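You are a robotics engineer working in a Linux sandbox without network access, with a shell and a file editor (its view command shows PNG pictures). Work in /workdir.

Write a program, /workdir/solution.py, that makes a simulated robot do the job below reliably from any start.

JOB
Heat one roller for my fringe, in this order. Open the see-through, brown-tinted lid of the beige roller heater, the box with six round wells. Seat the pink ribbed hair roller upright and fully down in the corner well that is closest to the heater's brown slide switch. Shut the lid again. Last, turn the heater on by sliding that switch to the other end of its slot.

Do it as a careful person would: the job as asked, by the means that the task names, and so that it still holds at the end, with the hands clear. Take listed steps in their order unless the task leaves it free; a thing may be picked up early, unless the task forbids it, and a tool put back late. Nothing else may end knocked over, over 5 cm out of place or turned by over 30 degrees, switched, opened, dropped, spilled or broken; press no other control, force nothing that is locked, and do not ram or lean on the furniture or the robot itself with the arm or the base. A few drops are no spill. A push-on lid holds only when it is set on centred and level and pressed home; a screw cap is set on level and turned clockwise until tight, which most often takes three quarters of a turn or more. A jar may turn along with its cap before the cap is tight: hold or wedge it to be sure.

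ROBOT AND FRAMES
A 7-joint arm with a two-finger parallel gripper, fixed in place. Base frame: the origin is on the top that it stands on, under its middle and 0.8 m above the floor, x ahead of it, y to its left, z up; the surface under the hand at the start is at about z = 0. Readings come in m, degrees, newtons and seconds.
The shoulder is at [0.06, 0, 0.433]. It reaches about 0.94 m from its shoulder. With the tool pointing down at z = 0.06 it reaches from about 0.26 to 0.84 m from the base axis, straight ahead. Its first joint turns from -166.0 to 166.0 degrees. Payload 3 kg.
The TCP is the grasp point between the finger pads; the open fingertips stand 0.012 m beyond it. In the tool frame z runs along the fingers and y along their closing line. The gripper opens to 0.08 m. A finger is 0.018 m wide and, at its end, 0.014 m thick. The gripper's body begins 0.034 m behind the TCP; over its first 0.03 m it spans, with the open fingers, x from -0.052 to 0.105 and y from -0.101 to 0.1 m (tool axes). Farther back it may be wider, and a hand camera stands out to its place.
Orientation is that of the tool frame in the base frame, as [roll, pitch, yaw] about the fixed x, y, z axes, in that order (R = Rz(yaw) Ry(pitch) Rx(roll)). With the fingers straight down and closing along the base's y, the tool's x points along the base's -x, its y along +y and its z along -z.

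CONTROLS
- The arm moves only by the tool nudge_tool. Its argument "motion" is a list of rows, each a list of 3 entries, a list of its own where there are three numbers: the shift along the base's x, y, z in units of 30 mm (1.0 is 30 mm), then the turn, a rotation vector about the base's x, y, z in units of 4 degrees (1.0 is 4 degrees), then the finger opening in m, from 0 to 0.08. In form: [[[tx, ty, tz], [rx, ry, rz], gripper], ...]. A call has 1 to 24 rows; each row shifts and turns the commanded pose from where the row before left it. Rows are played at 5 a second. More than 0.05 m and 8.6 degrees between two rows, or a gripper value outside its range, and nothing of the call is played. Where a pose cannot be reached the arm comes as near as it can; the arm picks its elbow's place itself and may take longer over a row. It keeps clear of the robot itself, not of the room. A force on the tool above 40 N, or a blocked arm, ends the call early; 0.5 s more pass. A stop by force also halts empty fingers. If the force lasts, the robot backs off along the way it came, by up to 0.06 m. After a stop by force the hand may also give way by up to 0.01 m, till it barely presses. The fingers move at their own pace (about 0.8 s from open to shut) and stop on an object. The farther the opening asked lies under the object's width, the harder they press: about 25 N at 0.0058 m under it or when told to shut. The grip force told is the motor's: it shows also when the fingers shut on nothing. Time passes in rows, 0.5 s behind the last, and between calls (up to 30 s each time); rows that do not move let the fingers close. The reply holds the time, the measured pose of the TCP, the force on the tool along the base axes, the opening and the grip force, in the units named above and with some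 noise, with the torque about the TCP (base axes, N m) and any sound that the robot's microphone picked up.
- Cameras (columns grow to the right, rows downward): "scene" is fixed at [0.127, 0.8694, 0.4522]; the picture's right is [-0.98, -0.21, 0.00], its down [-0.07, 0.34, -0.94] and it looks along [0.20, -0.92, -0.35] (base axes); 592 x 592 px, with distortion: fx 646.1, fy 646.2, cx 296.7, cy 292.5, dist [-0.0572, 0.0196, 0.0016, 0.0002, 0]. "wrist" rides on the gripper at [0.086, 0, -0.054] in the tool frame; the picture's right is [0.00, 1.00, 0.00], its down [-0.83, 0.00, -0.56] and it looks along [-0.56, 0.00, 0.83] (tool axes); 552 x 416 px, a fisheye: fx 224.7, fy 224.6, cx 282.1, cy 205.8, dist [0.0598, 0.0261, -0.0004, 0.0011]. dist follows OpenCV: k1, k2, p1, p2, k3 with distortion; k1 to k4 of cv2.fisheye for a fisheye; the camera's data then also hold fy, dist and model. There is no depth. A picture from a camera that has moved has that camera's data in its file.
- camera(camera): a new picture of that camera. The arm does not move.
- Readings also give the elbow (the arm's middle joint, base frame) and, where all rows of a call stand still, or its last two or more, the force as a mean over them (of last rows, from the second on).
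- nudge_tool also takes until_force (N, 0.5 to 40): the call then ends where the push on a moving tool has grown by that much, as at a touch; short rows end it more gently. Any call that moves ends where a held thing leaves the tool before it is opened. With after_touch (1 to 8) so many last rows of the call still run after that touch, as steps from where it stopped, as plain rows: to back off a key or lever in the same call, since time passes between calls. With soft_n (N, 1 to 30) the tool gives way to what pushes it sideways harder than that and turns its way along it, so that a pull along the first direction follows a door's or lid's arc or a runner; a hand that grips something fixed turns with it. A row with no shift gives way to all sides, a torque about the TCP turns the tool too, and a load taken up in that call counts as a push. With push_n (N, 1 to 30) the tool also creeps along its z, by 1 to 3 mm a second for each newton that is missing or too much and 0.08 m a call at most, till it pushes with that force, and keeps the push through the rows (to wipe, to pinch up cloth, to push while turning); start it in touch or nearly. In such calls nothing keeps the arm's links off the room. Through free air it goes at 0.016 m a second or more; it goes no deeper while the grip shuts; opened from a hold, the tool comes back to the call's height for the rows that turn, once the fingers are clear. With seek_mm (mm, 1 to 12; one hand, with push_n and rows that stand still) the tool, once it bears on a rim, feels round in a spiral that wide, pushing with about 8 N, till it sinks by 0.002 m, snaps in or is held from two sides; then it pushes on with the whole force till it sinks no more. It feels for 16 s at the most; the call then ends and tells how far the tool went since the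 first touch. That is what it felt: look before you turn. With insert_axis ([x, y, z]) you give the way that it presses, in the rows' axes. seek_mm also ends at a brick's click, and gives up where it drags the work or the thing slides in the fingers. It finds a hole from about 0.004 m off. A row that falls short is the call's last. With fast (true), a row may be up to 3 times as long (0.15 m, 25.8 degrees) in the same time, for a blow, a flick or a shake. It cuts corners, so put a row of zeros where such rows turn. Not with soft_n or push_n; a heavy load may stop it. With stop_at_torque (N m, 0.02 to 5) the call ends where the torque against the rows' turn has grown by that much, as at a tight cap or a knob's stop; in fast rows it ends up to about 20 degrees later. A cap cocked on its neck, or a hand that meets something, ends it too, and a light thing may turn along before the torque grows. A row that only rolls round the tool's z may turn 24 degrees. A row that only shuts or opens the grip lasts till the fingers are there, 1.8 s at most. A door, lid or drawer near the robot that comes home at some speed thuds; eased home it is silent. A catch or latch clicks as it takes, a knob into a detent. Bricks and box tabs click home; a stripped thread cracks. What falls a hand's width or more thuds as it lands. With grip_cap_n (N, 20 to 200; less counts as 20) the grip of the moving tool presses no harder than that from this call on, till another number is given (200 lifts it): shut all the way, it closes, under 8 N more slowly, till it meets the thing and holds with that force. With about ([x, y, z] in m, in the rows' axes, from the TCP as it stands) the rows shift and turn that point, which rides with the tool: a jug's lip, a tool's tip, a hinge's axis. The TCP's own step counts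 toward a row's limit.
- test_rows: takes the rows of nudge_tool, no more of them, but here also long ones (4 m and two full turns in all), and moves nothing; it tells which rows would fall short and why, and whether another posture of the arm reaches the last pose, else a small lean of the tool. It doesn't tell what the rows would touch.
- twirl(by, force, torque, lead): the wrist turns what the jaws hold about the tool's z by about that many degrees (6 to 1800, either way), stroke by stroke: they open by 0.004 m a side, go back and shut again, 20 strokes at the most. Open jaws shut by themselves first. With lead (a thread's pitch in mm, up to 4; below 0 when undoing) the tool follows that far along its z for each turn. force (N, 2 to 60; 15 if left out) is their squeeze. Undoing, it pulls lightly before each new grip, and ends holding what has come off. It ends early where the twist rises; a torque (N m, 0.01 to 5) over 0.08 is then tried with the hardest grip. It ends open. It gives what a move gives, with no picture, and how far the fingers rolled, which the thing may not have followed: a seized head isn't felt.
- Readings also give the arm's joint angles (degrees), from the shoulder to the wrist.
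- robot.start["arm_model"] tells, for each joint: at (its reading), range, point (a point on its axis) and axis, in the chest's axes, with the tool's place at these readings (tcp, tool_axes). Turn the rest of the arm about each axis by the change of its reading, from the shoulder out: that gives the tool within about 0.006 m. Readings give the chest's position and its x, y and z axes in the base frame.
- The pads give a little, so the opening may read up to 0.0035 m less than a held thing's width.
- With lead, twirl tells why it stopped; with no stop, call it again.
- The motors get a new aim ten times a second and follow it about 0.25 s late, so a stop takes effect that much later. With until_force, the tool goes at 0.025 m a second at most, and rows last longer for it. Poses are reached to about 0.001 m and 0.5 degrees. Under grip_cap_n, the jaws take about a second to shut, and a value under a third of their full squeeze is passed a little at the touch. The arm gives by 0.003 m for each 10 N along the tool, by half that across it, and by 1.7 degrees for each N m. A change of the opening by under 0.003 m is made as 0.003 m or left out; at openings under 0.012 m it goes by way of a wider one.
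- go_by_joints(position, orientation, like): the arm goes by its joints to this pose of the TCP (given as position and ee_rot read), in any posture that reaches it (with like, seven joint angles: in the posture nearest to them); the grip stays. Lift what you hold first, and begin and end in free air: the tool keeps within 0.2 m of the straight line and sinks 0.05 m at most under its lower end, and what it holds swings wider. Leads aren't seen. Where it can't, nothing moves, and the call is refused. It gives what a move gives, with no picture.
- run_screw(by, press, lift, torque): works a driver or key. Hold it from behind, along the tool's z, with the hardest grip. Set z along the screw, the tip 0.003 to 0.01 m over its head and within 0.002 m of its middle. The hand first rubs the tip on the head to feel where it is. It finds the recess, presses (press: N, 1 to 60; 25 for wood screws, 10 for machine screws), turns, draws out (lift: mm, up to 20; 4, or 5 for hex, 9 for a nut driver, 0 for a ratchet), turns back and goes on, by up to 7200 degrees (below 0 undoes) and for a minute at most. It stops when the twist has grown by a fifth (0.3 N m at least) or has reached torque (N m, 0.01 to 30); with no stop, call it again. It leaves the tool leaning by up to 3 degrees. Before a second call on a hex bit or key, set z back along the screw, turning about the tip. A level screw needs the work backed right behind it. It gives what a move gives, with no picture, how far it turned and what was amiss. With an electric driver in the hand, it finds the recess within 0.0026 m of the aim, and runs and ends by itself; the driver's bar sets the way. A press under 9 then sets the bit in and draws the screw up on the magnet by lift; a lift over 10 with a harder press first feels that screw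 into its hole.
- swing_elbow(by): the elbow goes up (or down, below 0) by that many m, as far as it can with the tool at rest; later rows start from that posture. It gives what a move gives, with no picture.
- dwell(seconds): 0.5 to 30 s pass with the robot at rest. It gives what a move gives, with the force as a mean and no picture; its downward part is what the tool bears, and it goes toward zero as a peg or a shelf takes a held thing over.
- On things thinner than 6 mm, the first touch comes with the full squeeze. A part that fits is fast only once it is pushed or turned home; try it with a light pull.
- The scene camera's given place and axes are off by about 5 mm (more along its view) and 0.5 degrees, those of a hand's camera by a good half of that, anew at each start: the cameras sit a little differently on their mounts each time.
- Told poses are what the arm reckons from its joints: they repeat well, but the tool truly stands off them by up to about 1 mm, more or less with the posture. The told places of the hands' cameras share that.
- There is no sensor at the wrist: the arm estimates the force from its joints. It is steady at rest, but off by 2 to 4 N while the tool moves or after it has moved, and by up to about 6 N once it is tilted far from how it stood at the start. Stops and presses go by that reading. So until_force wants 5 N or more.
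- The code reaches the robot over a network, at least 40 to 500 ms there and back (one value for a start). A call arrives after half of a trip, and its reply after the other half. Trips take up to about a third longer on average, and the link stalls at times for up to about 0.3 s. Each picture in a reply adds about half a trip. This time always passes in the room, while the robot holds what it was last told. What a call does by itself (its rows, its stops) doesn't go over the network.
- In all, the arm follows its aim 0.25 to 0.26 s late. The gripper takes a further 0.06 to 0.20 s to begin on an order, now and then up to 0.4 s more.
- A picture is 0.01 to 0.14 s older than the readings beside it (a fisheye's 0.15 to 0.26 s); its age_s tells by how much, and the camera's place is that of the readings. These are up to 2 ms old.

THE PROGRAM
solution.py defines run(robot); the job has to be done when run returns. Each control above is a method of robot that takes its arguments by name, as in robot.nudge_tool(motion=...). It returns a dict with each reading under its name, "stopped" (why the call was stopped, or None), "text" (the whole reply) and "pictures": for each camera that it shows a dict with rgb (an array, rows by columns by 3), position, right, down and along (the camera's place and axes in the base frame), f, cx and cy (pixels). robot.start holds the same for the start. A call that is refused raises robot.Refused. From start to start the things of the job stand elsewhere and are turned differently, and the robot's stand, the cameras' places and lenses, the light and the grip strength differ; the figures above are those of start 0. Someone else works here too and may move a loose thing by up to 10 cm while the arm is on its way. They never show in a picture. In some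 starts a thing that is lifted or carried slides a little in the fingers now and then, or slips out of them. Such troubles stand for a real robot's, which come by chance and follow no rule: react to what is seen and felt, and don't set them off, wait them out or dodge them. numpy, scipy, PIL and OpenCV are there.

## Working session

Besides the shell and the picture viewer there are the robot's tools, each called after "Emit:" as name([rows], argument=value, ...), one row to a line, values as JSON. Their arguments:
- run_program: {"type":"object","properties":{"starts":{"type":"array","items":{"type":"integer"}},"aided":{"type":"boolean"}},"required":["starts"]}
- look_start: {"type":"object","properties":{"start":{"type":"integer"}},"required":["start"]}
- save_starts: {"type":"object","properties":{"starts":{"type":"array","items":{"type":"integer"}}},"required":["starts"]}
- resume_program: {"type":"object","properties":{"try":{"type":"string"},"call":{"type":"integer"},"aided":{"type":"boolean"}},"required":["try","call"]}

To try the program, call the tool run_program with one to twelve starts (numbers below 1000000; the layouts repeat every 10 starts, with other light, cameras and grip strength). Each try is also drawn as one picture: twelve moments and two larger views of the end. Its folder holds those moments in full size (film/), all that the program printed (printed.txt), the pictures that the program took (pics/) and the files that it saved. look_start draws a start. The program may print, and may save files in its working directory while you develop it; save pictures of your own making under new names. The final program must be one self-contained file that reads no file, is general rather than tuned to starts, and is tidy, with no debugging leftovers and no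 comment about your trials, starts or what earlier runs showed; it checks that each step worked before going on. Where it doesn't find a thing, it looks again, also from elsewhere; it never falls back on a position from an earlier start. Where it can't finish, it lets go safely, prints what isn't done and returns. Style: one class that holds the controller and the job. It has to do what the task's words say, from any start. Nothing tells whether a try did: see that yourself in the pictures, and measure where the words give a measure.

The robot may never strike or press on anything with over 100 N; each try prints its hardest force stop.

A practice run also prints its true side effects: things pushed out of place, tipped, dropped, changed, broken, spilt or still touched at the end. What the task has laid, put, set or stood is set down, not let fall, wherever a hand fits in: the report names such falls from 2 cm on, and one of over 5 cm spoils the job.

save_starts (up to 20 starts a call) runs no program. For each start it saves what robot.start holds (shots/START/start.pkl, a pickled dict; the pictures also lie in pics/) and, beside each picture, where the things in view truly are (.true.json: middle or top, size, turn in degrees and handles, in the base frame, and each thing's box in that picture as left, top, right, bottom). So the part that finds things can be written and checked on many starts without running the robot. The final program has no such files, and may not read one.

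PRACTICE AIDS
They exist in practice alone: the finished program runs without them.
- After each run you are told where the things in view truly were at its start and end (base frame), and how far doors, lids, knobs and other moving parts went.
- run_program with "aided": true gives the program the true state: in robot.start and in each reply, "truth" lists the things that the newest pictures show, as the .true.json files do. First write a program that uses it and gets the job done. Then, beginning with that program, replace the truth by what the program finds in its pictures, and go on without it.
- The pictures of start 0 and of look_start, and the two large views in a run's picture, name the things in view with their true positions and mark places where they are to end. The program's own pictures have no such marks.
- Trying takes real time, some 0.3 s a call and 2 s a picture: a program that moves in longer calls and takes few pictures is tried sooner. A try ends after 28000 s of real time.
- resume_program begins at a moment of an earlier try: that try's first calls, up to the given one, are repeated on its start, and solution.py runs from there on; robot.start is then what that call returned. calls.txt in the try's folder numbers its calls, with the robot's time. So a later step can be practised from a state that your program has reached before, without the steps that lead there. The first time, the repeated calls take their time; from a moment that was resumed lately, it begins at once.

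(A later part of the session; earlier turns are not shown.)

```bash
cd /workdir && ls && wc -l job.py dev.py && sed -n 1,420p job.py
```

```text
ba.pkl
ba.py
ba2.py
base_dev.py
dev.py
e1.py
e2.py
e3.py
iktest.py
job.py
job_v1.py
kin.py
ld.py
lg.py
mk.sh
mkdev.sh
mont.py
ov.py
pics
pv.py
runs
shots
solution.py
sp.sh
start0
t0.py
t1.py
t2.py
t3.py
t4.py
t5.py
tr.py
v
vis.py
 1221 job.py
   67 dev.py
 1288 total
"""Heat one hair roller: open the heater's lid, seat the roller, shut the lid, switch on.

Poses are 4 x 4 matrices in the base frame. The heater's frame has its origin on the table under
the middle of the body, x to the right as seen from the front, y to the hinge and z up.
Things are found by their colour first and then measured by fitting their outlines to the edges
in the pictures of the wrist camera, whose mount is calibrated on the finger pads.
"""
from types import SimpleNamespace

import cv2
import numpy as np
from scipy.ndimage import gaussian_filter1d
from scipy.optimize import least_squares
from scipy.spatial.transform import Rotation

X, Y, Z = np.eye(3)

# The heater's shape, in its own frame (m).
BODY = ((-0.105, -0.0875, 0.0), (0.105, 0.0875, 0.056))
LEDGE_Z, LEDGE_BACK = 0.0537, -0.049
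PLATE = (0.0436, 0.0816, -0.0756, -0.0597)
LAMPS = ((-0.0706, -0.0679, 0.0544), (-0.0506, -0.0679, 0.0544))
LAMP_RADIUS = 0.0037
KNOB = ((0.048, -0.0733, 0.05), (0.0595, -0.0621, 0.0652))
KNOB_TRAVEL = 0.018
WELLS = np.array([(x, y, 0.0531) for x in (-0.0616, 0, 0.0616) for y in (-0.0127, 0.047)])
WELL_RADII = (0.019, 0.0224)
WELL_FLOOR = 0.03
HINGE = np.array([0, 0.0905, 0.0575])
LID = ((-0.1025, -0.0445, 0.0555), (0.1025, 0.0855, 0.1095))
TAB = ((-0.02, -0.043, 0.109), (0.02, -0.035, 0.126))
TAB_HOLD = np.array([0, -0.0405, 0.123])
LID_OPEN = 100

# The roller's shape (m).
ROLLER_RADIUS, BARREL_RADIUS, FOOT_RADIUS = 0.0162, 0.0147, 0.0158
ROLLER_HALF, CAP_LENGTH, FOOT_LENGTH = 0.0338, 0.0075, 0.003
ROLLER_HOLD = 0.0162

# The finger pads, in the tool frame (m).
PAD_SIDE, PAD_THICK, PAD_BACK, PAD_TIP = 0.0094, 0.0096, -0.003, 0.0116
PAD_PIVOT = np.array([0.006, 0, 0.004])
WIDE = 0.08

# The height of the TCP at which the hand passes over all that stands on the table (m).
CRUISE = 0.275

# The grid of the height map in the heater's frame, and how loosely a free roller's pose is guessed.
LOOSE = (0.003, 0.003, 0.003, 0.1, 0.1)
MAP_CELL, MAP_CORNER, MAP_CELLS = 0.006, np.array([-0.51, -0.6]), 150


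def unit(v):
    v = np.asarray(v, float)
    return v / np.maximum(np.linalg.norm(v, axis=-1, keepdims=True), 1e-12)


def frame(shift=(0, 0, 0), turn=(0, 0, 0)):
    """The pose with this shift and this rotation vector (radians)."""
    pose = np.eye(4)
    pose[:3, :3] = cv2.Rodrigues(np.array(turn, float))[0]
    pose[:3, 3] = shift
    return pose


def turned(axis, degrees, about=(0, 0, 0)):
    return frame(about, np.radians(degrees) * axis) @ frame(-np.asarray(about, float))


def inverse(pose):
    return np.linalg.inv(pose)


def place(pose, points):
    return np.asarray(points, float) @ pose[:3, :3].T + pose[:3, 3]


def difference(start, end):
    """The shift and the rotation vector, in base axes, that lead from one pose to the other."""
    return end[:3, 3] - start[:3, 3], Rotation.from_matrix(end[:3, :3] @ start[:3, :3].T).as_rotvec()


def between(start, poses, step, turn=7.0):
    """The straight ways through the poses, cut into steps of at most step (m) and turn (degrees)."""
    way = []
    for end in poses:
        shift, spin = difference(start, end)
        count = int(np.ceil(max(np.linalg.norm(shift) / step, np.degrees(np.linalg.norm(spin)) / turn, 1)))
        for share in np.arange(1, count + 1) / count:
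            pose = frame(turn=spin * share) @ start
            pose[:3, 3] = start[:3, 3] + shift * share
            way.append(pose)
        start = end
    return way


def along(centre, axis):
    """A pose at this centre whose z is this axis."""
    axis = unit(axis) * (1 if axis[2] >= 0 else -1)
    return frame(centre, unit(np.cross(Z, axis)) * np.arccos(min(axis[2], 1.0)))


def slant(axis):
    """The angle of an axis to the vertical, in degrees."""
    return np.degrees(np.arccos(min(abs(axis[2]), 1.0)))


def grid(*ranges):
    return np.stack(np.meshgrid(*ranges, indexing="ij"), -1).reshape(-1, len(ranges))


# An edge is an array of samples: each has a point, the tangent there and the outward direction.

def line_edge(start, end, count, outward):
    points = np.linspace(start, end, count)
    return np.stack(np.broadcast_arrays(points, unit(np.subtract(end, start)), outward), 1)


def ring_edge(centre, radius, count, sense=1):
    angles = np.linspace(0, 2 * np.pi, count, endpoint=False)[:, None]
    spokes = np.cos(angles) * X + np.sin(angles) * Y
    return np.stack([centre + radius * spokes, np.cross(Z, spokes), sense * spokes], 1)


def outline(core, face_a, face_b, rounding, eye):
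    """The samples of a rounded edge between two faces that lie on the outline seen from the eye."""
    sight = eye - core[:, 0]
    outward = unit(np.cross(core[:, 1], sight))
    outward *= np.sign((outward * (face_a + face_b)).sum(1))[:, None]
    seen = (face_a * sight).sum(1) * (face_b * sight).sum(1) < 0
    return np.stack([core[:, 0] + rounding * outward, core[:, 1], outward], 1)[seen]


def box_outline(box, rounding, count, eye):
    middle, half = np.mean(box, 0), np.subtract(box[1], box[0]) / 2 - rounding
    edges = []
    for run, first, second in ((X, Y, Z), (Y, Z, X), (Z, X, Y)):
        for a, b in grid((-1, 1), (-1, 1)):
            corner = middle + half * (a * first + b * second)
            core = line_edge(corner - 0.85 * half * run, corner + 0.85 * half * run, count, first)
            edges.append(outline(core, a * first, b * second, rounding, eye))
    return np.concatenate(edges)


def roller_outline(eye):
    """The outline of the roller, whose z points to its cap."""
    edges = []
    for end, radius, rounding in ((1, ROLLER_RADIUS, 0.0014), (-1, FOOT_RADIUS, 0.0003)):
        core = ring_edge(end * (ROLLER_HALF - rounding) * Z, radius - rounding, 40)
        edges.append(outline(core, core[:, 2], end * Z, rounding, eye))
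    distance = max(np.hypot(*eye[:2]), 0.02)
    low, high = FOOT_LENGTH - ROLLER_HALF, ROLLER_HALF - CAP_LENGTH
    hidden_low, hidden_high = (0.001 + 0.007 * abs(eye[2] - z) / distance for z in (low, high))
    for radius, start, end, count in ((BARREL_RADIUS, low + hidden_low, high - hidden_high, 8),
                                      (ROLLER_RADIUS, high + 0.001, ROLLER_HALF - 0.003, 3)):
        for side in (-1, 1):
            angle = np.arctan2(eye[1], eye[0]) + side * np.arccos(radius / distance)
            spoke = np.cos(angle) * X + np.sin(angle) * Y
            if start < end:
                edges.append(line_edge(radius * spoke + start * Z, radius * spoke + end * Z, count, spoke))
    return np.concatenate(edges)


def knob_outline(eye):
    """The sides of the knob's top, where they are seen against the bright ledge."""
    (left, front, _), (right, back, top) = KNOB
    edges = np.concatenate([line_edge((x, front + 0.001, top - 0.001), (x, back - 0.001, top - 0.001), 8, outward)
                            for x, outward in ((left, -X), (right, X))])
    behind = edges[:, 0, 1] + (edges[:, 0, 1] - eye[1]) * (top - LEDGE_Z) / (eye[2] - top)
    return edges[(behind > PLATE[3] + 0.0005) & (behind < LEDGE_BACK)]


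def lid_outline(eye):
    return np.concatenate([box_outline(LID, 0.003, 12, eye), box_outline(TAB, 0.003, 10, eye)])


def ledge_edges(_eye):
    """The rims of the switch plate and of the lamps; the outward side is the brighter one."""
    left, right, front, back = PLATE
    z = LEDGE_Z
    return np.concatenate([
        line_edge((left + 0.002, front, z), (right - 0.002, front, z), 10, -Y),
        line_edge((left + 0.002, back, z), (right - 0.002, back, z), 6, Y),
        line_edge((left, front + 0.002, z), (left, back - 0.002, z), 4, -X),
        line_edge((right, front + 0.002, z), (right, back - 0.002, z), 4, X),
        *(ring_edge(lamp, LAMP_RADIUS, 8) for lamp in LAMPS)])


def well_edges(_eye):
    """Both sides of the wells' bright rims."""
    return np.concatenate([ring_edge(well, radius, 16, sense)
                           for well in WELLS for radius, sense in zip(WELL_RADII, (1, -1))])


def pad_edges(opening):
    """The rims of the black finger pads, in the tool frame."""
    edges = []
    for side in (-1, 1):
        inner, outer, joint = (side * (opening / 2 + d) for d in (0.0025, 0.0065, PAD_THICK))
        edges += [line_edge((PAD_SIDE, joint, -0.001), (PAD_SIDE, joint, 0.009), 7, side * Y),
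                  line_edge((PAD_SIDE, inner, PAD_TIP), (PAD_SIDE, outer, PAD_TIP), 4, Z),
                  line_edge((-PAD_SIDE, inner, PAD_BACK), (-PAD_SIDE, outer, PAD_BACK), 3, -X)]
    return np.concatenate(edges)


def hand_underside(opening):
    """Points on the side of the hand that faces the work, in the tool frame."""
    def block(xs, ys, z):
        return grid(np.arange(xs[0], xs[1] + 0.001, 0.01), np.arange(ys[0], ys[1] + 0.001, 0.01), [z])

    fingers = [grid((-0.01, 0, 0.01), side * (opening / 2 + np.array(widths)), [z]) for side in (-1, 1)
               for widths, z in (((0.002, 0.008, 0.014), PAD_TIP), ((0.022, 0.03), -0.016))]
    body = [block((-0.025, 0.025), (-0.105, 0.105), -0.036), block((-0.052, -0.032), (-0.03, 0.03), -0.042)]
    camera = [block((0.035, 0.065), (-0.01, 0.01), -0.06), block((0.075, 0.105), (-0.015, 0.015), -0.034)]
    wrist = [ring_edge(z * Z, 0.055, 24)[:, 0] for z in (-0.12, -0.16, -0.2)]
    return np.concatenate(fingers + body + camera + wrist)


def project(view, points):
    """The pixels of points that are given in the camera's frame."""
    x, y, z = np.moveaxis(points, -1, 0)
    k = view.dist
    if view.fisheye:
        radius = np.hypot(x, y) + 1e-12
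        angle = np.minimum(np.arctan2(radius, z), 1.6)
        square = angle * angle
        gain = angle * (1 + square * (k[0] + square * (k[1] + square * (k[2] + square * k[3])))) / radius
        u, v = x * gain, y * gain
    else:
        a, b = (np.clip(c / np.maximum(z, 1e-6), -1.2, 1.2) for c in (x, y))
        square = a * a + b * b
        gain = 1 + square * (k[0] + square * (k[1] + square * k[4]))
        u = a * gain + 2 * k[2] * a * b + k[3] * (square + 2 * a * a)
        v = b * gain + 2 * k[3] * a * b + k[2] * (square + 2 * b * b)
    return np.stack([u, v], -1) * view.focal + view.centre


def sample(image, pixels):
    """The image's values at these pixels; zero outside of it."""
    flat = pixels.reshape(-1, 2).astype(np.float32)
    padded = np.concatenate([flat, np.zeros((1024 - len(flat) % 1024, 2), np.float32)]).reshape(-1, 1024, 2)
    values = cv2.remap(image, padded, None, cv2.INTER_LINEAR).reshape(-1, *image.shape[2:])
    return values[:len(flat)].reshape(*pixels.shape[:-1], *image.shape[2:])


def edge_pixels(view, pose, edges):
    """The pixels of an edge whose frame has this pose in the camera's, and its outward normals."""
    at, ahead, outside = (project(view, place(pose, edges[:, 0] + 1e-4 * step))
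                          for step in (0, edges[:, 1], edges[:, 2]))
    normals = unit((ahead - at)[:, ::-1] * (1, -1))
    return at, normals * np.sign(((outside - at) * normals).sum(1))[:, None]


def find_steps(image, pixels, normals, reach):
    """How far along each normal the image rises most steeply, and how steep it is there."""
    offsets = np.arange(-reach - 2, reach + 2.01, 0.5)
    lines = pixels[:, None] + normals[:, None] * offsets[:, None]
    sideways = (normals[:, ::-1] * (1, -1))[:, None]
    profile = np.mean([sample(image, lines + s * sideways) for s in (-1, 0, 1)], 0)
    slope = 2 * gaussian_filter1d(profile, 1.4, axis=1, order=1)
    if slope.ndim == 3:
        shade = slope.mean(2)
        slope = np.sqrt(shade ** 2 + 6 * ((slope - shade[..., None]) ** 2).sum(2))
    peak = np.argmax(slope[:, 4:-4], 1) + 4
    before, top, after = (slope[np.arange(len(peak)), peak + d] for d in (-1, 0, 1))
    real = (top >= before) & (top >= after)
    finer = 0.25 * (before - after) / np.minimum(before - 2 * top + after, -1e-9)
    return offsets[peak] + finer * real, top * real


class RollerHeaterJob:
    """The robot's controller and the job that it does."""

    def __init__(self, robot):
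        self.robot = robot
        self.state = robot.start
        self.opening = WIDE
        arm, chest = robot.start["arm_model"], np.array(robot.start["chest position"])
        self.joint_zero = np.array(arm["at"], float)
        self.joint_range = np.array(arm["range"], float)
        self.joint_points = np.array(arm["point"]) + chest
        self.joint_axes = unit(arm["axis"])
        self.tool_zero = frame(np.add(arm["tcp"], chest), Rotation.from_matrix(np.transpose(arm["tool_axes"])).as_rotvec())
        self.camera_in_tool = inverse(self.tool) @ self.told_pose(robot.start["pictures"]["wrist"])
        self.mount = np.eye(4)
        self.heater = None
        self.lid_angle = 0.0
        self.table_views = []
        self.heights = None
        self.taken_at = None

    # ------------------------------------------------------------------ the arm

    @property
    def tool(self):
        turn = Rotation.from_euler("xyz", self.state["ee_rot"], degrees=True)
        return frame(self.state["position"], turn.as_rotvec())

    @property
    def width(self):
        return self.state["gripper_width"]

    @property
    def force(self):
        return np.array(self.state["force"])

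    def play(self, start, way, **options):
        """Make the steps from start along the way; False if the robot stopped early."""
        rows = []
        for pose in way:
            shift, spin = difference(start, pose)
            rows.append([(shift / 0.03).tolist(), (np.degrees(spin) / 4).tolist(), self.opening])
            start = pose
        for first in range(0, len(rows), 24):
            self.state = self.robot.nudge_tool(motion=rows[first:first + 24], **options)
            if self.state["stopped"]:
                return False
        return True

    def move(self, *poses, step=0.03, **options):
        return self.play(self.tool, between(self.tool, poses, step), **options)

    def travel(self, *poses, step=0.03):
        """Move through free air and make sure that the hand arrives."""
        for _ in range(2):
            if not self.move(*poses, step=step):
                raise RuntimeError(f"the arm was stopped on its way ({self.state['stopped']})")
            shift, spin = difference(self.tool, poses[-1])
            if np.linalg.norm(shift) < 0.004 and np.linalg.norm(spin) < 0.03:
                return
            poses = poses[-1:]
        raise RuntimeError("the arm does not reach a pose that it needs")

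    def rise(self, height):
        """Go straight up, unless the TCP is that high already."""
        if self.tool[2, 3] < height - 0.005:
            self.travel(frame((height - self.tool[2, 3]) * Z) @ self.tool)

    def trim(self, pose):
        """Take out what is left of the error at the end of a move."""
        for _ in range(2):
            if np.linalg.norm(difference(self.tool, pose)[0]) > 0.0005:
                self.move(pose)

    def set_jaws(self, opening, squeeze=25):
        self.opening = opening
        self.play(self.tool, [self.tool] * 2, grip_cap_n=squeeze)

    def kinematics(self, joints):
        """The tool's pose, its Jacobian and the joints' places at these joint angles."""
        link, points, axes = np.eye(4), [], []
        for point, axis, angle in zip(self.joint_points, self.joint_axes, joints - self.joint_zero):
            points.append(place(link, point))
            axes.append(link[:3, :3] @ axis)
            link = link @ turned(axis, angle, point)
        pose = link @ self.tool_zero
        return pose, np.hstack([np.cross(axes, pose[:3, 3] - points), axes]).T, np.array(points)

    def joints_for(self, pose, joints):
        """The joint angles at a near pose, found as the robot finds them: by the least motion."""
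        for _ in range(2):
            reached, jacobian, _ = self.kinematics(joints)
            error = np.concatenate(difference(reached, pose))
            joints = joints + np.degrees(jacobian.T @ np.linalg.solve(jacobian @ jacobian.T + 1e-6 * np.eye(6), error))
        return joints

    def margin(self, joints, way):
        """How many degrees of room the joints keep along the way, from this posture on."""
        least = 25.0
        for pose in way:
            before, joints = joints, self.joints_for(pose, joints)
            room = np.minimum(joints - self.joint_range[:, 0], self.joint_range[:, 1] - joints)
            room[3] *= 2
            least = min(least, room.min(), 45 - np.abs(joints - before).max())
            if self.heater is not None:
                elbow = place(inverse(self.heater), self.kinematics(joints)[2][3])
                least = min(least, 200 * (HINGE[1] - elbow[1]), 200 * (elbow[2] - 0.45))
            if least < -20:
                break
        return least

    def swing(self, joints, sense):
        """The postures that the elbow passes as it swings one way while the tool stands still."""
        pose, jacobian, _ = self.kinematics(joints)
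        heading = np.linalg.svd(jacobian)[2][-1] * sense
        postures = []
        while len(postures) < 50:
            free = np.linalg.svd(self.kinematics(joints)[1])[2][-1]
            heading = free * np.sign(free @ heading)
            joints = self.joints_for(pose, joints + 8 * heading)
            if np.any(joints < self.joint_range[:, 0]) or np.any(joints > self.joint_range[:, 1]):
                break
            postures.append(joints)
        return postures

    def limber(self, *poses):
        """In free air: swing the elbow to where the arm follows the coming poses with most room."""
        way = between(self.tool, poses, 0.02, 6)
        joints = np.array(self.state["joint angles"], float)
        best, chain = self.margin(joints, way) + 3, []
        if best > 18:
            return
        for sense in (1, -1):
            postures = self.swing(joints, sense)
            for count in range(2, len(postures) + 1, 2):
                worth = self.margin(postures[count - 1], way) - 0.1 * count
                if worth > best:
                    best, chain = worth, postures[:count]
        pose = self.tool
        for posture, following in zip(chain, chain[1:] + [None]):
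            if following is not None:
                midway = self.kinematics((joints + following) / 2)[0]
                if np.linalg.norm(difference(pose, midway)[0]) < 0.008:
                    continue
            angles = Rotation.from_matrix(pose[:3, :3]).as_euler("xyz", degrees=True)
            try:
                self.state = self.robot.go_by_joints(position=pose[:3, 3].tolist(), orientation=angles.tolist(),
                                                     like=posture.tolist())
            except self.robot.Refused:
                return
```

```bash
cd /workdir && cat dev.py && cat mkdev.sh
```

```text
# ======================= dev wrapper =======================
import pickle, time, traceback, functools
np.set_printoptions(precision=4, suppress=True, linewidth=220)
class Rec:
    def __init__(s, robot):
        s.r = robot; s.start = robot.start; s.Refused = robot.Refused; s.log = [('start', {}, dict(robot.start))]; s.T = {}; s.job = None; s.note(robot.start)
    def note(s, o):
        for t in o.get('truth') or []: s.T[t['name']] = t
    def __getattr__(s, name):
        def call(**kw):
            try: o = getattr(s.r, name)(**kw)
            except s.Refused as e:
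                s.log.append((name, kw, ('refused', str(e)))); print('   REFUSED', name, e); raise
            s.log.append((name, kw, dict(o))); s.note(o)
            if name != 'camera' and 'position' in o:
                H = s.job.heater if s.job.heater is not None else np.eye(4)
                ex = {k: v for k, v in o.items() if k not in ('stopped','text','clock','position','ee_rot','force','mean force','ft_torque','gripper_width','gripper_force','joint angles','elbow',"joints allow a turn about the tool's z of",'chest position','chest axes','truth','pictures')}
                op = {k: (np.round(v) if k == 'like' else v) for k, v in kw.items() if k not in ('motion', 'position', 'orientation')}
                lid = s.T.get('roller heater lid', {}).get('now', ''); sw = s.T.get('roller heater switch', {}).get('now', '')
                print(f"  #{len(s.log)-1} {o['clock']:.0f}s", place(inverse(H), o['position']), 'F', np.round(H[:3, :3].T @ o['force']), 'w', o['gripper_width'], round(o['gripper_force']), 'q', np.round(o['joint angles']).astype(int), lid, sw, op or '', ex or '', (o['stopped'] or '')[:90])
            return o
        return call
def trueH(T):
    l = T.get('roller heater lid')
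    if not l: return None
    w = np.array(T['front right roller well']['top']); k = np.array(l['pivot']); ax = l['axis']; yaw = np.arctan2(-ax[1], -ax[0])
    R = frame(turn=(0, 0, yaw)); c = (w - place(R, (0.0617, -0.0122, 0.03)) + k - place(R, (0, 0.0905, 0.058))) / 2
    return frame(c * (1, 1, 0)) @ R
def desc(p): return None if p is None else f"c {p[:3,3]} ax {np.round(p[:3,2],3)}"
def instrument(job, rec):
    def wrap(name, show):
        if not hasattr(job, name): return
        f = getattr(job, name)
        def g(*a, **k):
            t = time.process_time(); r = f(*a, **k)
            try: print(f'{name} [{time.process_time()-t:.1f}s]', show(r, a))
            except Exception: traceback.print_exc()
            return r
        setattr(job, name, g)
    last = {}
    f0 = job.fit
    def fit(*a, **k):
        r = f0(*a, **k); last['s'] = r[1].tolist(); return r
    job.fit = fit
    def heater(r, a):
        H = trueH(rec.T); e = ''
        if H is not None and job.heater is not None:
            D = inverse(H) @ job.heater; e = f'err {np.round(D[:3,3]*1000,1)} {np.degrees(D[1,0]):.1f}'
        return f"{r} {e} {last['s']} at {None if job.heater is None else job.heater[:3,3]}"
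    def rol(r, a):
        t = rec.T.get('pink hair roller'); e = ''
        if t and r is not None: e = f"errH {np.round(job.heater[:3,:3].T@(r[:3,3]-t['centre'])*1000,1)} tilt {t['tilt']}"
        return f"{desc(r)} {e}"
    wrap('fit_heater', heater); wrap('calibrate_on_pads', lambda r, a: job.mount[:3, 3]); wrap('spot_lid', lambda r, a: r)
    wrap('match_ledge', lambda r, a: None if r is None else (r[:3, 3], round(np.degrees(np.arctan2(r[1, 0], r[0, 0])))))
    wrap('measure_lid', lambda r, a: (r, rec.T.get('roller heater lid', {}).get('now'), last['s']))
    wrap('measure_knob', lambda r, a: (r, rec.T.get('roller heater switch', {}).get('now'), last['s']))
    wrap('fit_roller', lambda r, a: (rol(r[0], a), round(float(r[1]), 2))); wrap('map_heights', lambda r, a: ''); wrap('locate_roller', lambda r, a: desc(r)); wrap('seen_seated', lambda r, a: r); wrap('lay_down', lambda r, a: r); wrap('pick_roller', lambda r, a: desc(r))
    wrap('roller_in_hand', lambda r, a: desc(r)); wrap('limber', lambda r, a: ''); wrap('survey', lambda r, a: (job.mount[:3, 3], cv2.Rodrigues(job.mount[:3, :3])[0].ravel()))
def run(robot):
    rec = Rec(robot); job = RollerHeaterJob(rec); rec.job = job; instrument(job, rec)
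    try: job.run()
    except Exception: traceback.print_exc(file=__import__('sys').stdout)
    finally:
        if 'replay' not in vars(robot): pickle.dump(rec.log, open('log.pkl', 'wb'))
#!/bin/bash
cat job.py dev.py $1 > solution.py
```

```bash
cd /workdir && sed -n 420,830p job.py
```

```text
                return
            joints = posture

    def hand_at(self, point, tilt=0.0, yaw=0.0, own=(0, 0, 0)):
        """The tool's pose that has this point of its own on a point of the heater's frame.

        The fingers point down and close along the heater's x, with the camera in front;
        tilt leans the hand to the front and yaw turns it about the vertical.
        """
        down = turned(unit(X - Y), 180)
        return self.heater @ frame(point) @ turned(Z, yaw) @ turned(X, tilt) @ down @ inverse(frame(own))

    # ------------------------------------------------------------------ the cameras

    @staticmethod
    def told_pose(picture):
        axes = np.transpose([picture["right"], picture["down"], picture["along"]])
        return frame(picture["position"], Rotation.from_matrix(axes).as_rotvec())

    def view_of(self, picture):
        """A picture with its camera, its channels and the mask of where it shows the room."""
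        rgb = picture["rgb"].astype(np.float32)
        view = SimpleNamespace(
            told=self.told_pose(picture), fisheye=picture["model"] == "fisheye", dist=np.array(picture["dist"]),
            focal=np.array([picture["f"], picture["fy"]]), centre=np.array([picture["cx"], picture["cy"]]),
            opening=self.width, clear=np.ones(rgb.shape[:2], np.float32))
        view.clear[:3] = view.clear[-3:] = view.clear[:, :3] = view.clear[:, -3:] = 0
        if view.fisheye:
            self.mask_hand(view)
        room = view.clear > 0
        view.colour = rgb / np.median(rgb[room], 0).clip(8).astype(np.float32)
        view.grey = view.colour @ np.float32([0.2, 0.5, 0.3])
        red, green, blue = np.moveaxis(np.log(cv2.GaussianBlur(view.colour, (0, 0), 0.8) + 0.08), 2, 0)
        view.shade, view.warm, view.pink = (red + green + blue) / 3, red - blue, red + blue - 2 * green
        view.pink -= np.median(view.pink[room])
        view.not_pink = -view.pink
        return view

    def mask_hand(self, view):
        rows, columns = np.indices(view.clear.shape)
        view.clear[np.hypot(columns - view.centre[0], rows - view.centre[1]) > 1.19 * view.focal[0]] = 0
        to_camera = inverse(self.camera_in_tool @ self.mount)
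        body = project(view, place(to_camera, np.linspace((0.021, -0.12, -0.032), (0.021, 0.12, -0.032), 20)))
        cv2.fillPoly(view.clear, [np.int32(np.vstack([body, [(2000, 2000), (-2000, 2000)]]))], 0)
        view.with_fingers = view.clear.copy()
        for side in (-1, 1):
            tip = grid((-0.011, 0.011), side * (view.opening / 2 + np.array([-0.001, 0.016])), (-0.005, 0.0135))
            root = grid((-0.013, 0.013), side * (view.opening / 2 + np.array([0.002, 0.029])), (-0.036, -0.017))
            for part in (tip, np.vstack([tip[::2], root])):
                self.mask_out(view, project(view, place(to_camera, part)))

    @staticmethod
    def mask_out(view, pixels):
        cv2.fillConvexPoly(view.clear, cv2.convexHull(np.int32(np.round(pixels))), 0)

    def look(self, camera="wrist"):
        return self.view_of(self.robot.camera(camera=camera)["pictures"][camera])

    def to_camera(self, view):
        """The transform from the base frame to the camera's."""
        return inverse(view.told @ self.mount if view.fisheye else view.told)

    def pixels(self, view, points):
        return project(view, place(self.to_camera(view), points))

    def fit(self, sightings, spread, reaches):
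        """Fit parameters, expected at zero within their spread, so that edges meet the pictures'.

        sightings(parameters) lists (view, pose in the camera's frame, edges(eye), channel, mask).
        Returns the parameters and, for each sighting, how many of its samples found their edge
        and how many were in sight.
        """
        spread = np.asarray(spread, float)
        scaled = np.zeros(len(spread))
        for reach in reaches:
            targets = []
            for view, pose, shape, channel, masked in sightings(scaled * spread):
                edges = shape(inverse(pose)[:3, 3])
                pixels, normals = edge_pixels(view, pose, edges)
                seen = sample(view.clear, pixels) > (0.99 if masked else -1)
                offsets, steepness = find_steps(getattr(view, channel), pixels[seen], normals[seen], reach)
                targets.append((edges[seen, 0], pixels[seen] + offsets[:, None] * normals[seen], normals[seen],
                                np.clip(steepness / 0.04 - 0.25, 0, 1)))

            def misses(values):
                return [((project(view, place(pose, points)) - found) * normals).sum(1)
                        for (view, pose, *_), (points, found, normals, _) in zip(sightings(values * spread), targets)]

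            weights = np.concatenate([target[3] for target in targets]) / max(0.4, reach / 5)
            scaled = least_squares(lambda values: np.concatenate([np.concatenate(misses(values)) * weights, values]),
                                   scaled, loss="cauchy", max_nfev=8).x
        support = [(np.sum((np.abs(miss) < 1) & (target[3] > 0.2)), len(miss))
                   for miss, target in zip(misses(scaled), targets)]
        return scaled * spread, np.array(support)

    @staticmethod
    def contrast(view, pose, shape, channel, limit, masked=True):
        """How much the channel rises outward across a shape's edges, summed over them."""
        pixels, normals = edge_pixels(view, pose, shape(inverse(pose)[:3, 3]))
        image = getattr(view, channel)
        rise = np.clip((sample(image, pixels + 2 * normals) - sample(image, pixels - 2 * normals)) / limit, -1, 1)
        return np.sum(rise * (sample(view.clear, pixels) > 0.99) if masked else rise)

    def calibrate_on_pads(self, views):
        """Find where the wrist camera sits, to a millimetre, from where it sees the finger pads."""
        def worth(shift):
            pose = inverse(self.camera_in_tool @ frame(shift))
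            return sum(self.contrast(view, pose, lambda _: pad_edges(view.opening), "grey", 0.8, False) for view in views)

        best = np.zeros(3)
        for reach, step in ((0.009, 0.0015), (0.001, 0.0005)):
            steps = np.arange(-reach, reach + step / 2, step)
            best = max(best + grid(steps, steps, steps), key=worth)
        self.mount = frame(best)

    # ------------------------------------------------------------------ finding the heater

    def spot_lid(self, views):
        """The places on the table, best first, that show the lid's tint and are about its size."""
        axis = np.arange(-0.9, 0.9, 0.01)
        cells = grid(axis, axis, [0.085])
        total, count = np.zeros((2, len(axis), len(axis)), np.float32)
        for view in views:
            pixels = self.pixels(view, cells)
            pink, seen = sample(view.pink, pixels), sample(view.clear, pixels)
            total += (seen * np.clip(pink / 0.08 - 0.6, 0, 1) * (pink < 0.42)).reshape(total.shape)
            count += seen.reshape(total.shape)
        tint = total / np.maximum(count, 0.7 + 0.2 * len(views))
        worth = (cv2.GaussianBlur(tint, (0, 0), 4.5) - 0.7 * cv2.GaussianBlur(tint, (0, 0), 14)).ravel()
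        distance = np.linalg.norm(cells[:, :2], axis=1)
        worth[(distance < 0.27) | (distance > 0.8)] = 0
        spots = []
        while len(spots) < 3 and worth.max() > 0.1:
            spots.append(cells[np.argmax(worth)] * (1, 1, 0))
            worth[np.linalg.norm(cells[:, :2] - spots[-1][:2], axis=1) < 0.15] = 0
        return spots

    def match_ledge(self, view, spot):
        """The heater's pose near this spot, from the pattern of plate and lamps on its bright ledge."""
        cell = 0.002
        xs, ys = np.arange(-0.098, 0.099, cell), np.arange(-0.082, -0.051, cell)
        x, y = np.meshgrid(xs, ys, indexing="ij")
        dark = (x > PLATE[0]) & (x < PLATE[1]) & (y > PLATE[2]) & (y < PLATE[3])
        lamps = np.any([np.hypot(x - lamp[0], y - lamp[1]) < LAMP_RADIUS for lamp in LAMPS], 0)
        pattern = cv2.GaussianBlur(np.float32(~(dark | lamps)), (0, 0), 0.8)
        halves = (slice(0, len(xs) // 2), slice(len(xs) // 2, len(xs)))
        axis = np.arange(-0.24, 0.24, cell)
        cells = grid(axis, axis, [LEDGE_Z]).reshape(len(axis), len(axis), 3)
        best, pose = 0.55, None
        for yaw in range(0, 360, 3):
            plane = frame(spot) @ turned(Z, yaw)
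            flat = cv2.GaussianBlur(sample(view.grey, self.pixels(view, place(plane, cells))), (0, 0), 0.7)
            match = cv2.matchTemplate(flat, pattern, cv2.TM_CCOEFF_NORMED)
            match += sum(cv2.matchTemplate(flat, pattern[half], cv2.TM_CCOEFF_NORMED)[half.start:][:len(match)]
                         for half in halves)
            i, j = np.unravel_index(np.argmax(match), match.shape)
            if match[i, j] / 3 > best:
                best, pose = match[i, j] / 3, plane @ frame((axis[i] - xs[0], axis[j] - ys[0], 0))
        return pose

    def fit_heater(self, views, guess, calibrate=False):
        """Measure the heater's pose, and with calibrate the camera's mount too; True if it fits."""
        shapes = [ledge_edges, well_edges] if self.lid_angle > 60 else [ledge_edges]

        def poses(values):
            mount = self.mount @ frame(values[4:7], values[7:]) if calibrate else self.mount
            return guess @ frame(values[:3] - guess[2, 3] * Z, values[3] * Z), mount

        def sightings(values):
            heater, mount = poses(values)
            seen = [(view, inverse(view.told @ mount) @ heater, shape, "grey", True) for view in views for shape in shapes]
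            return seen + [(view, inverse(self.camera_in_tool @ mount), lambda _, v=view: pad_edges(v.opening), "grey", False)
                           for view in views if calibrate]

        spread = [0.004, 0.004, 0.0005, 0.03] + [0.002, 0.002, 0.002, 0.005, 0.005, 0.005] * calibrate
        values, support = self.fit(sightings, spread, (5, 3, 2, 1.5))
        found, sought = support[:len(views) * len(shapes)].reshape(len(views), -1, 2).sum(1).T
        if found[-1] < 16 or np.any(found < 0.55 * sought):
            return False
        self.heater, self.mount = poses(values)
        return True

    def places_to_search(self, views):
        """The spots that look like the lid in the views so far, then those that the scene camera faces."""
        camera = self.told_pose(self.robot.start["pictures"]["scene"])
        faced = camera[:3, 3] - camera[:3, 2] * (camera[2, 3] - 0.1) / camera[2, 2]
        others = [(faced - back * unit(camera[:3, 2] * (1, 1, 0))) * (1, 1, 0) for back in (0.1, 0.2)]
        tried = []
        for _ in range(6):
            fresh = [spot for spot in self.spot_lid(views) + others
                     if all(np.linalg.norm(spot - other) > 0.04 for other in tried)]
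            if fresh:
                tried.append(fresh[0])
                yield fresh[0]

    def find_heater(self):
        """Look the table over for the heater, and calibrate the camera on it from several places."""
        self.calibrate_on_pads([self.view_of(self.robot.start["pictures"]["wrist"])])
        views = [self.view_of(picture) for picture in self.robot.start["pictures"].values()]
        for spot in self.places_to_search(views):
            above = frame(spot + 0.33 * Z) @ turned(Y, 180)
            self.limber(above)
            self.move(above)
            views.append(self.look())
            self.calibrate_on_pads([view for view in views if view.fisheye][-2:])
            guess = self.match_ledge(views[-1], spot)
            if guess is not None and self.fit_heater(views[-1:], guess):
                if self.survey(views[-1]):
                    return
                self.heater = None
                self.rise(0.33)
                views[:] = self.look("scene"), self.look()
        raise RuntimeError("the roller heater was not found")

    def survey(self, first):
        """Look at the heater from two more places; True if all views agree on it."""
        views = [first]
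        points = ((-0.02, -0.1, 0.3), (0, -0.03, 0.19))
        self.limber(*map(self.hand_at, points))
        for point in points:
            self.travel(self.hand_at(point))
            views.append(self.look())
            if not self.fit_heater(views[-1:], self.heater):
                return False
        return self.fit_heater(views, self.heater, calibrate=True)

    def track_heater(self, view=None):
        """Measure the heater anew from here, or from above if it has moved; gives the view used."""
        for attempt in range(3):
            view = view or self.look()
            if self.fit_heater([view], self.heater):
                return view
            guess = self.match_ledge(view, self.heater[:3, 3])
            if guess is not None and self.fit_heater([view], guess):
                return view
            view = None
            self.rise(CRUISE)
            self.travel(self.hand_at((0, -0.04 * (1 + attempt), CRUISE)))
        raise RuntimeError("the roller heater was lost from sight")

    def measure_lid(self, view):
        """The lid's angle in degrees, or None if the view does not show it."""
        def pose(angle):
            return self.to_camera(view) @ self.heater @ turned(X, -angle, HINGE)

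        rough = max(np.arange(-1, 103, 0.5), key=lambda a: self.contrast(view, pose(a), lid_outline, "not_pink", 0.12))
        values, support = self.fit(lambda v: [(view, pose(rough + v[0]), lid_outline, "colour", True)], [1], (3, 2))
        return rough + values[0] if support[0, 0] >= 10 else None

    def measure_knob(self, view):
        """How far the switch's knob stands from the left end of its slot."""
        def pose(slide):
            return self.to_camera(view) @ self.heater @ frame(slide * X)

        rough = max(np.arange(-0.002, KNOB_TRAVEL + 0.003, 0.0005),
                    key=lambda s: self.contrast(view, pose(s), knob_outline, "grey", 0.6))
        values, support = self.fit(lambda v: [(view, pose(rough + v[0]), knob_outline, "grey", True)], [0.001], (2, 1.5))
        return rough + values[0] if support[0, 0] >= 6 else None

    # ------------------------------------------------------------------ finding the roller

    def roller_likeness(self, view, centres, axes):
        """For each pose: how well pink fills the roller's outline and ends at it (1 at best)."""
        likeness = np.clip((view.pink - 0.2) / 0.15, 0, 1)
        sight = unit(centres - inverse(self.to_camera(view))[:3, 3])
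        across = unit(np.cross(axes, sight) + 1e-6 * X)
        ahead = np.cross(sight, across)
        bulge = ROLLER_RADIUS * np.abs((axes * sight).sum(1, keepdims=True))

        def mean_of(points):
            pixels = self.pixels(view, np.array(points))
            seen = sample(view.clear, pixels)
            return (sample(likeness, pixels) * seen).sum(0) / np.maximum(seen.sum(0), 1), seen.mean(0)

        def sides(gap):
            return [centres + axes * t + across * s * (ROLLER_RADIUS + gap)
                    for t in (-0.028, -0.014, 0, 0.014, 0.028) for s in (-1, 1)]

        def ends(gap):
            return [centres + e * (axes * ROLLER_HALF + ahead * (bulge * np.sqrt(1 - s * s) + gap)) + across * s * ROLLER_RADIUS
                    for e in (-1, 1) for s in (-0.5, 0, 0.5)]

        inside, seen = mean_of(sides(-0.003) + sides(-0.012) + ends(-0.002) + ends(-0.005))
        outside = mean_of(sides(0.001) + sides(0.004))[0] + mean_of(ends(0.002) + ends(0.005))[0]
        return inside - outside / 2, seen > 0.7

    def fit_roller(self, views, guess, spread):
        """The roller's pose measured from a guess (spread: of x, y, z and two tilts), and how well it fits."""
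        def shown(eye):
            edges = roller_outline(eye)
            points = place(inverse(self.heater) @ guess, edges[:, 0])
            return edges[np.any(np.abs(points[:, :2]) > BODY[1][:2], 1) | (points[:, 2] > LEDGE_Z + 0.003)]

        def refined(start, channel, reaches):
            def pose(values):
                return start @ frame(values[:3], (*values[3:], 0))

            values, support = self.fit(
                lambda v: [(view, self.to_camera(view) @ pose(v), shown, channel, True) for view in views], spread, reaches)
            found, sought = support.sum(0)
            return pose(values), found / max(sought, 25)

        by_colour = refined(guess, "not_pink", (6, 4))[0]
        return max((refined(start, "colour", reaches) for start in (guess, by_colour)
                    for reaches in ((2, 1.5), (7, 4, 2, 1.5))), key=lambda fitted: fitted[1])

    def fit_either_way(self, views, guess, spread):
        """The roller's pose, or None; unless it stands, the outline tells which end is its cap."""
        ways = [guess] + [guess @ turned(X, 180)] * bool(slant(guess[:3, 2]) > 50)
        pose, share = max((self.fit_roller(views, way, spread) for way in ways), key=lambda fitted: fitted[1])
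        return pose if share > 0.58 else None

    def locate_roller(self, views, near):
        """The pose of the roller, wherever it stands or lies about a place, from several views."""
        axis = np.arange(-0.35, 0.35, 0.005)
        centres = grid(near[0] + axis, near[1] + axis, np.arange(0.0165, 0.1, 0.0058))
        depths = []
        for view in views:
            points = place(self.to_camera(view), centres)
            core = cv2.distanceTransform(np.uint8((view.pink > 0.27) & (view.clear > 0)), cv2.DIST_L2, 3)
            depths.append(sample(core, project(view, points)) * np.linalg.norm(points, axis=1) / view.focal[0])
        votes = np.clip(np.array(depths) / ROLLER_RADIUS - 0.4, 0, 0.6).sum(0)
        axes = np.concatenate([[Z]] + [np.cos(tilt) * Z + ring_edge(0, np.sin(tilt), count)[:kept, 0] for tilt, count, kept
                                       in zip(np.radians((22, 45, 68, 90)), (8, 12, 18, 24), (8, 12, 18, 12))])
        for _ in range(3):
            if votes.max() < 0.5:
                return None
            about = np.flatnonzero(np.linalg.norm(centres - centres[np.argmax(votes)], axis=1) < 0.045)
            best = about[np.argsort(-votes[about])[:250]]
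            votes[about] = 0
            tried = np.repeat(centres[best], len(axes), 0), np.tile(axes, (len(best), 1))
            likeness = np.array([np.prod(self.roller_likeness(view, *tried), 0) for view in views])
            best = np.argmax(np.clip(likeness - 0.3, 0, 1).sum(0))
            clear = [view for view, like in zip(views, likeness[:, best]) if like > 0.5]
            if len(clear) > 1:
                pose = self.fit_either_way(clear, along(tried[0][best], tried[1][best]), LOOSE)
                if pose is not None:
                    return pose
        return None

    def roller_in_hand(self, view, last=None):
        """The held roller's pose in the tool frame, or None; last is where it was seen before."""
        view = SimpleNamespace(**{**vars(view), "clear": view.with_fingers})
        tool = view.told @ inverse(self.camera_in_tool)
        spread = (0.003, 0.001, 0.003, 0.01, 0.06)
        if last is not None:
            pose, share = self.fit_roller([view], tool @ last, np.multiply(spread, 0.15))
            if share > 0.7:
                return inverse(tool) @ pose
        angles = np.radians(np.arange(-90, 90, 4))[:, None]
        axes = np.sin(angles) * X + np.cos(angles) * Z
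        centres = grid(np.arange(-0.03, 0.031, 0.002), [0], np.arange(-0.004, 0.045, 0.002))
        centres, axes = place(tool, np.repeat(centres, len(axes), 0)), np.tile(axes, (len(centres), 1)) @ tool[:3, :3].T
        likeness = np.prod(self.roller_likeness(view, centres, axes), 0)
        best = np.argmax(likeness)
        if likeness[best] < 0.55:
            return None
        pose = along(centres[best], axes[best])
        pose[:3, :2] = np.transpose([np.cross(tool[:3, 1], pose[:3, 2]), tool[:3, 1]])
        pose = self.fit_either_way([view], pose, spread)
        return None if pose is None else inverse(tool) @ pose

    def map_heights(self, roller):
        """How high things may stand, in the heater's frame: up to where some view sees bare table behind."""
        axis = np.arange(MAP_CELLS) * MAP_CELL
        cells = grid(MAP_CORNER[0] + axis, MAP_CORNER[1] + axis, [0])
        bare = []
        for view in self.table_views[-10:]:
            tones = np.dstack([view.shade, view.warm, view.pink])
            pixels = self.pixels(view, place(self.heater, cells[cells[:, 1] < BODY[0][1]]))
            tones -= np.median(sample(tones, pixels)[sample(view.clear, pixels) > 0.99], 0)
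            like = np.all((tones > (-0.7, -0.08, -0.08)) & (tones < (0.3, 0.08, 0.08)), 2)
            bare.append((view, cv2.erode(view.clear * like, np.ones((3, 3)))))
        heights, solid = np.zeros(len(cells)), np.arange(len(cells))
        for height in np.arange(0.005, 0.25, 0.01):
            points = place(self.heater, cells[solid] + height * Z)
            solid = solid[np.max([sample(mask, self.pixels(view, points)) for view, mask in bare], 0) < 0.5]
            heights[solid] = height
        own = place(inverse(self.heater) @ roller, np.outer(np.linspace(-0.025, 0.025, 6), Z))
        heights[np.linalg.norm(cells[:, None, :2] - own[:, :2], axis=2).min(1) < 0.032] = 0
        x, y = np.abs(cells[:, 0]), cells[:, 1]
        heights[(x < BODY[1][0] + 0.03) & (y > BODY[0][1] - 0.02) & (y < HINGE[1])] = 0
        heights[(x < BODY[1][0]) & (y > BODY[0][1])] = BODY[1][2]
        heights[np.linalg.norm(cells[:, :2] - np.mean(KNOB, 0)[:2], axis=1) < 0.009] = KNOB[1][2]
        heights[(x < BODY[1][0]) & (y > HINGE[1] - 0.005)] = 0.2
        self.heights = cv2.dilate(np.float32(heights).reshape(MAP_CELLS, MAP_CELLS), np.ones((3, 3)))

    def crowding(self, hand, opening):
        """How deep the hand at this pose dips into the height map, summed over its underside (m)."""
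        points = place(inverse(self.heater) @ hand, hand_underside(opening))
        heights = sample(self.heights, (points[:, 1::-1] - MAP_CORNER[::-1]) / MAP_CELL)
        return np.clip(heights - points[:, 2], 0, 0.06).sum()

    # ------------------------------------------------------------------ the lid

    def hand_on_tab(self, angle, back=0.0):
        """The pose that pinches the tab's ends, or one that is drawn back from it.

        The tab turns between the pads as the lid swings; the hand leans away from the wall.
        """
        tilt = np.interp(angle, (30, 75, LID_OPEN), (0, 18, 42))
        point = place(turned(X, -angle, HINGE), TAB_HOLD) + back * place(turned(X, tilt / 2), Z)
        return self.hand_at(point, tilt=tilt, own=PAD_PIVOT)

    def swing_lid(self, angles, rest_force, step=2.5, **options):
        """Lead the pinched tab through these angles, yielding to forces across its way.

        While the lid is steep the hand bears on it a little, so that the heater does not slide.
        """
        for start, end in zip(angles, angles[1:]):
            spoke = self.heater[:3, :3] @ unit(place(turned(X, -start, HINGE), TAB_HOLD) - HINGE)
```

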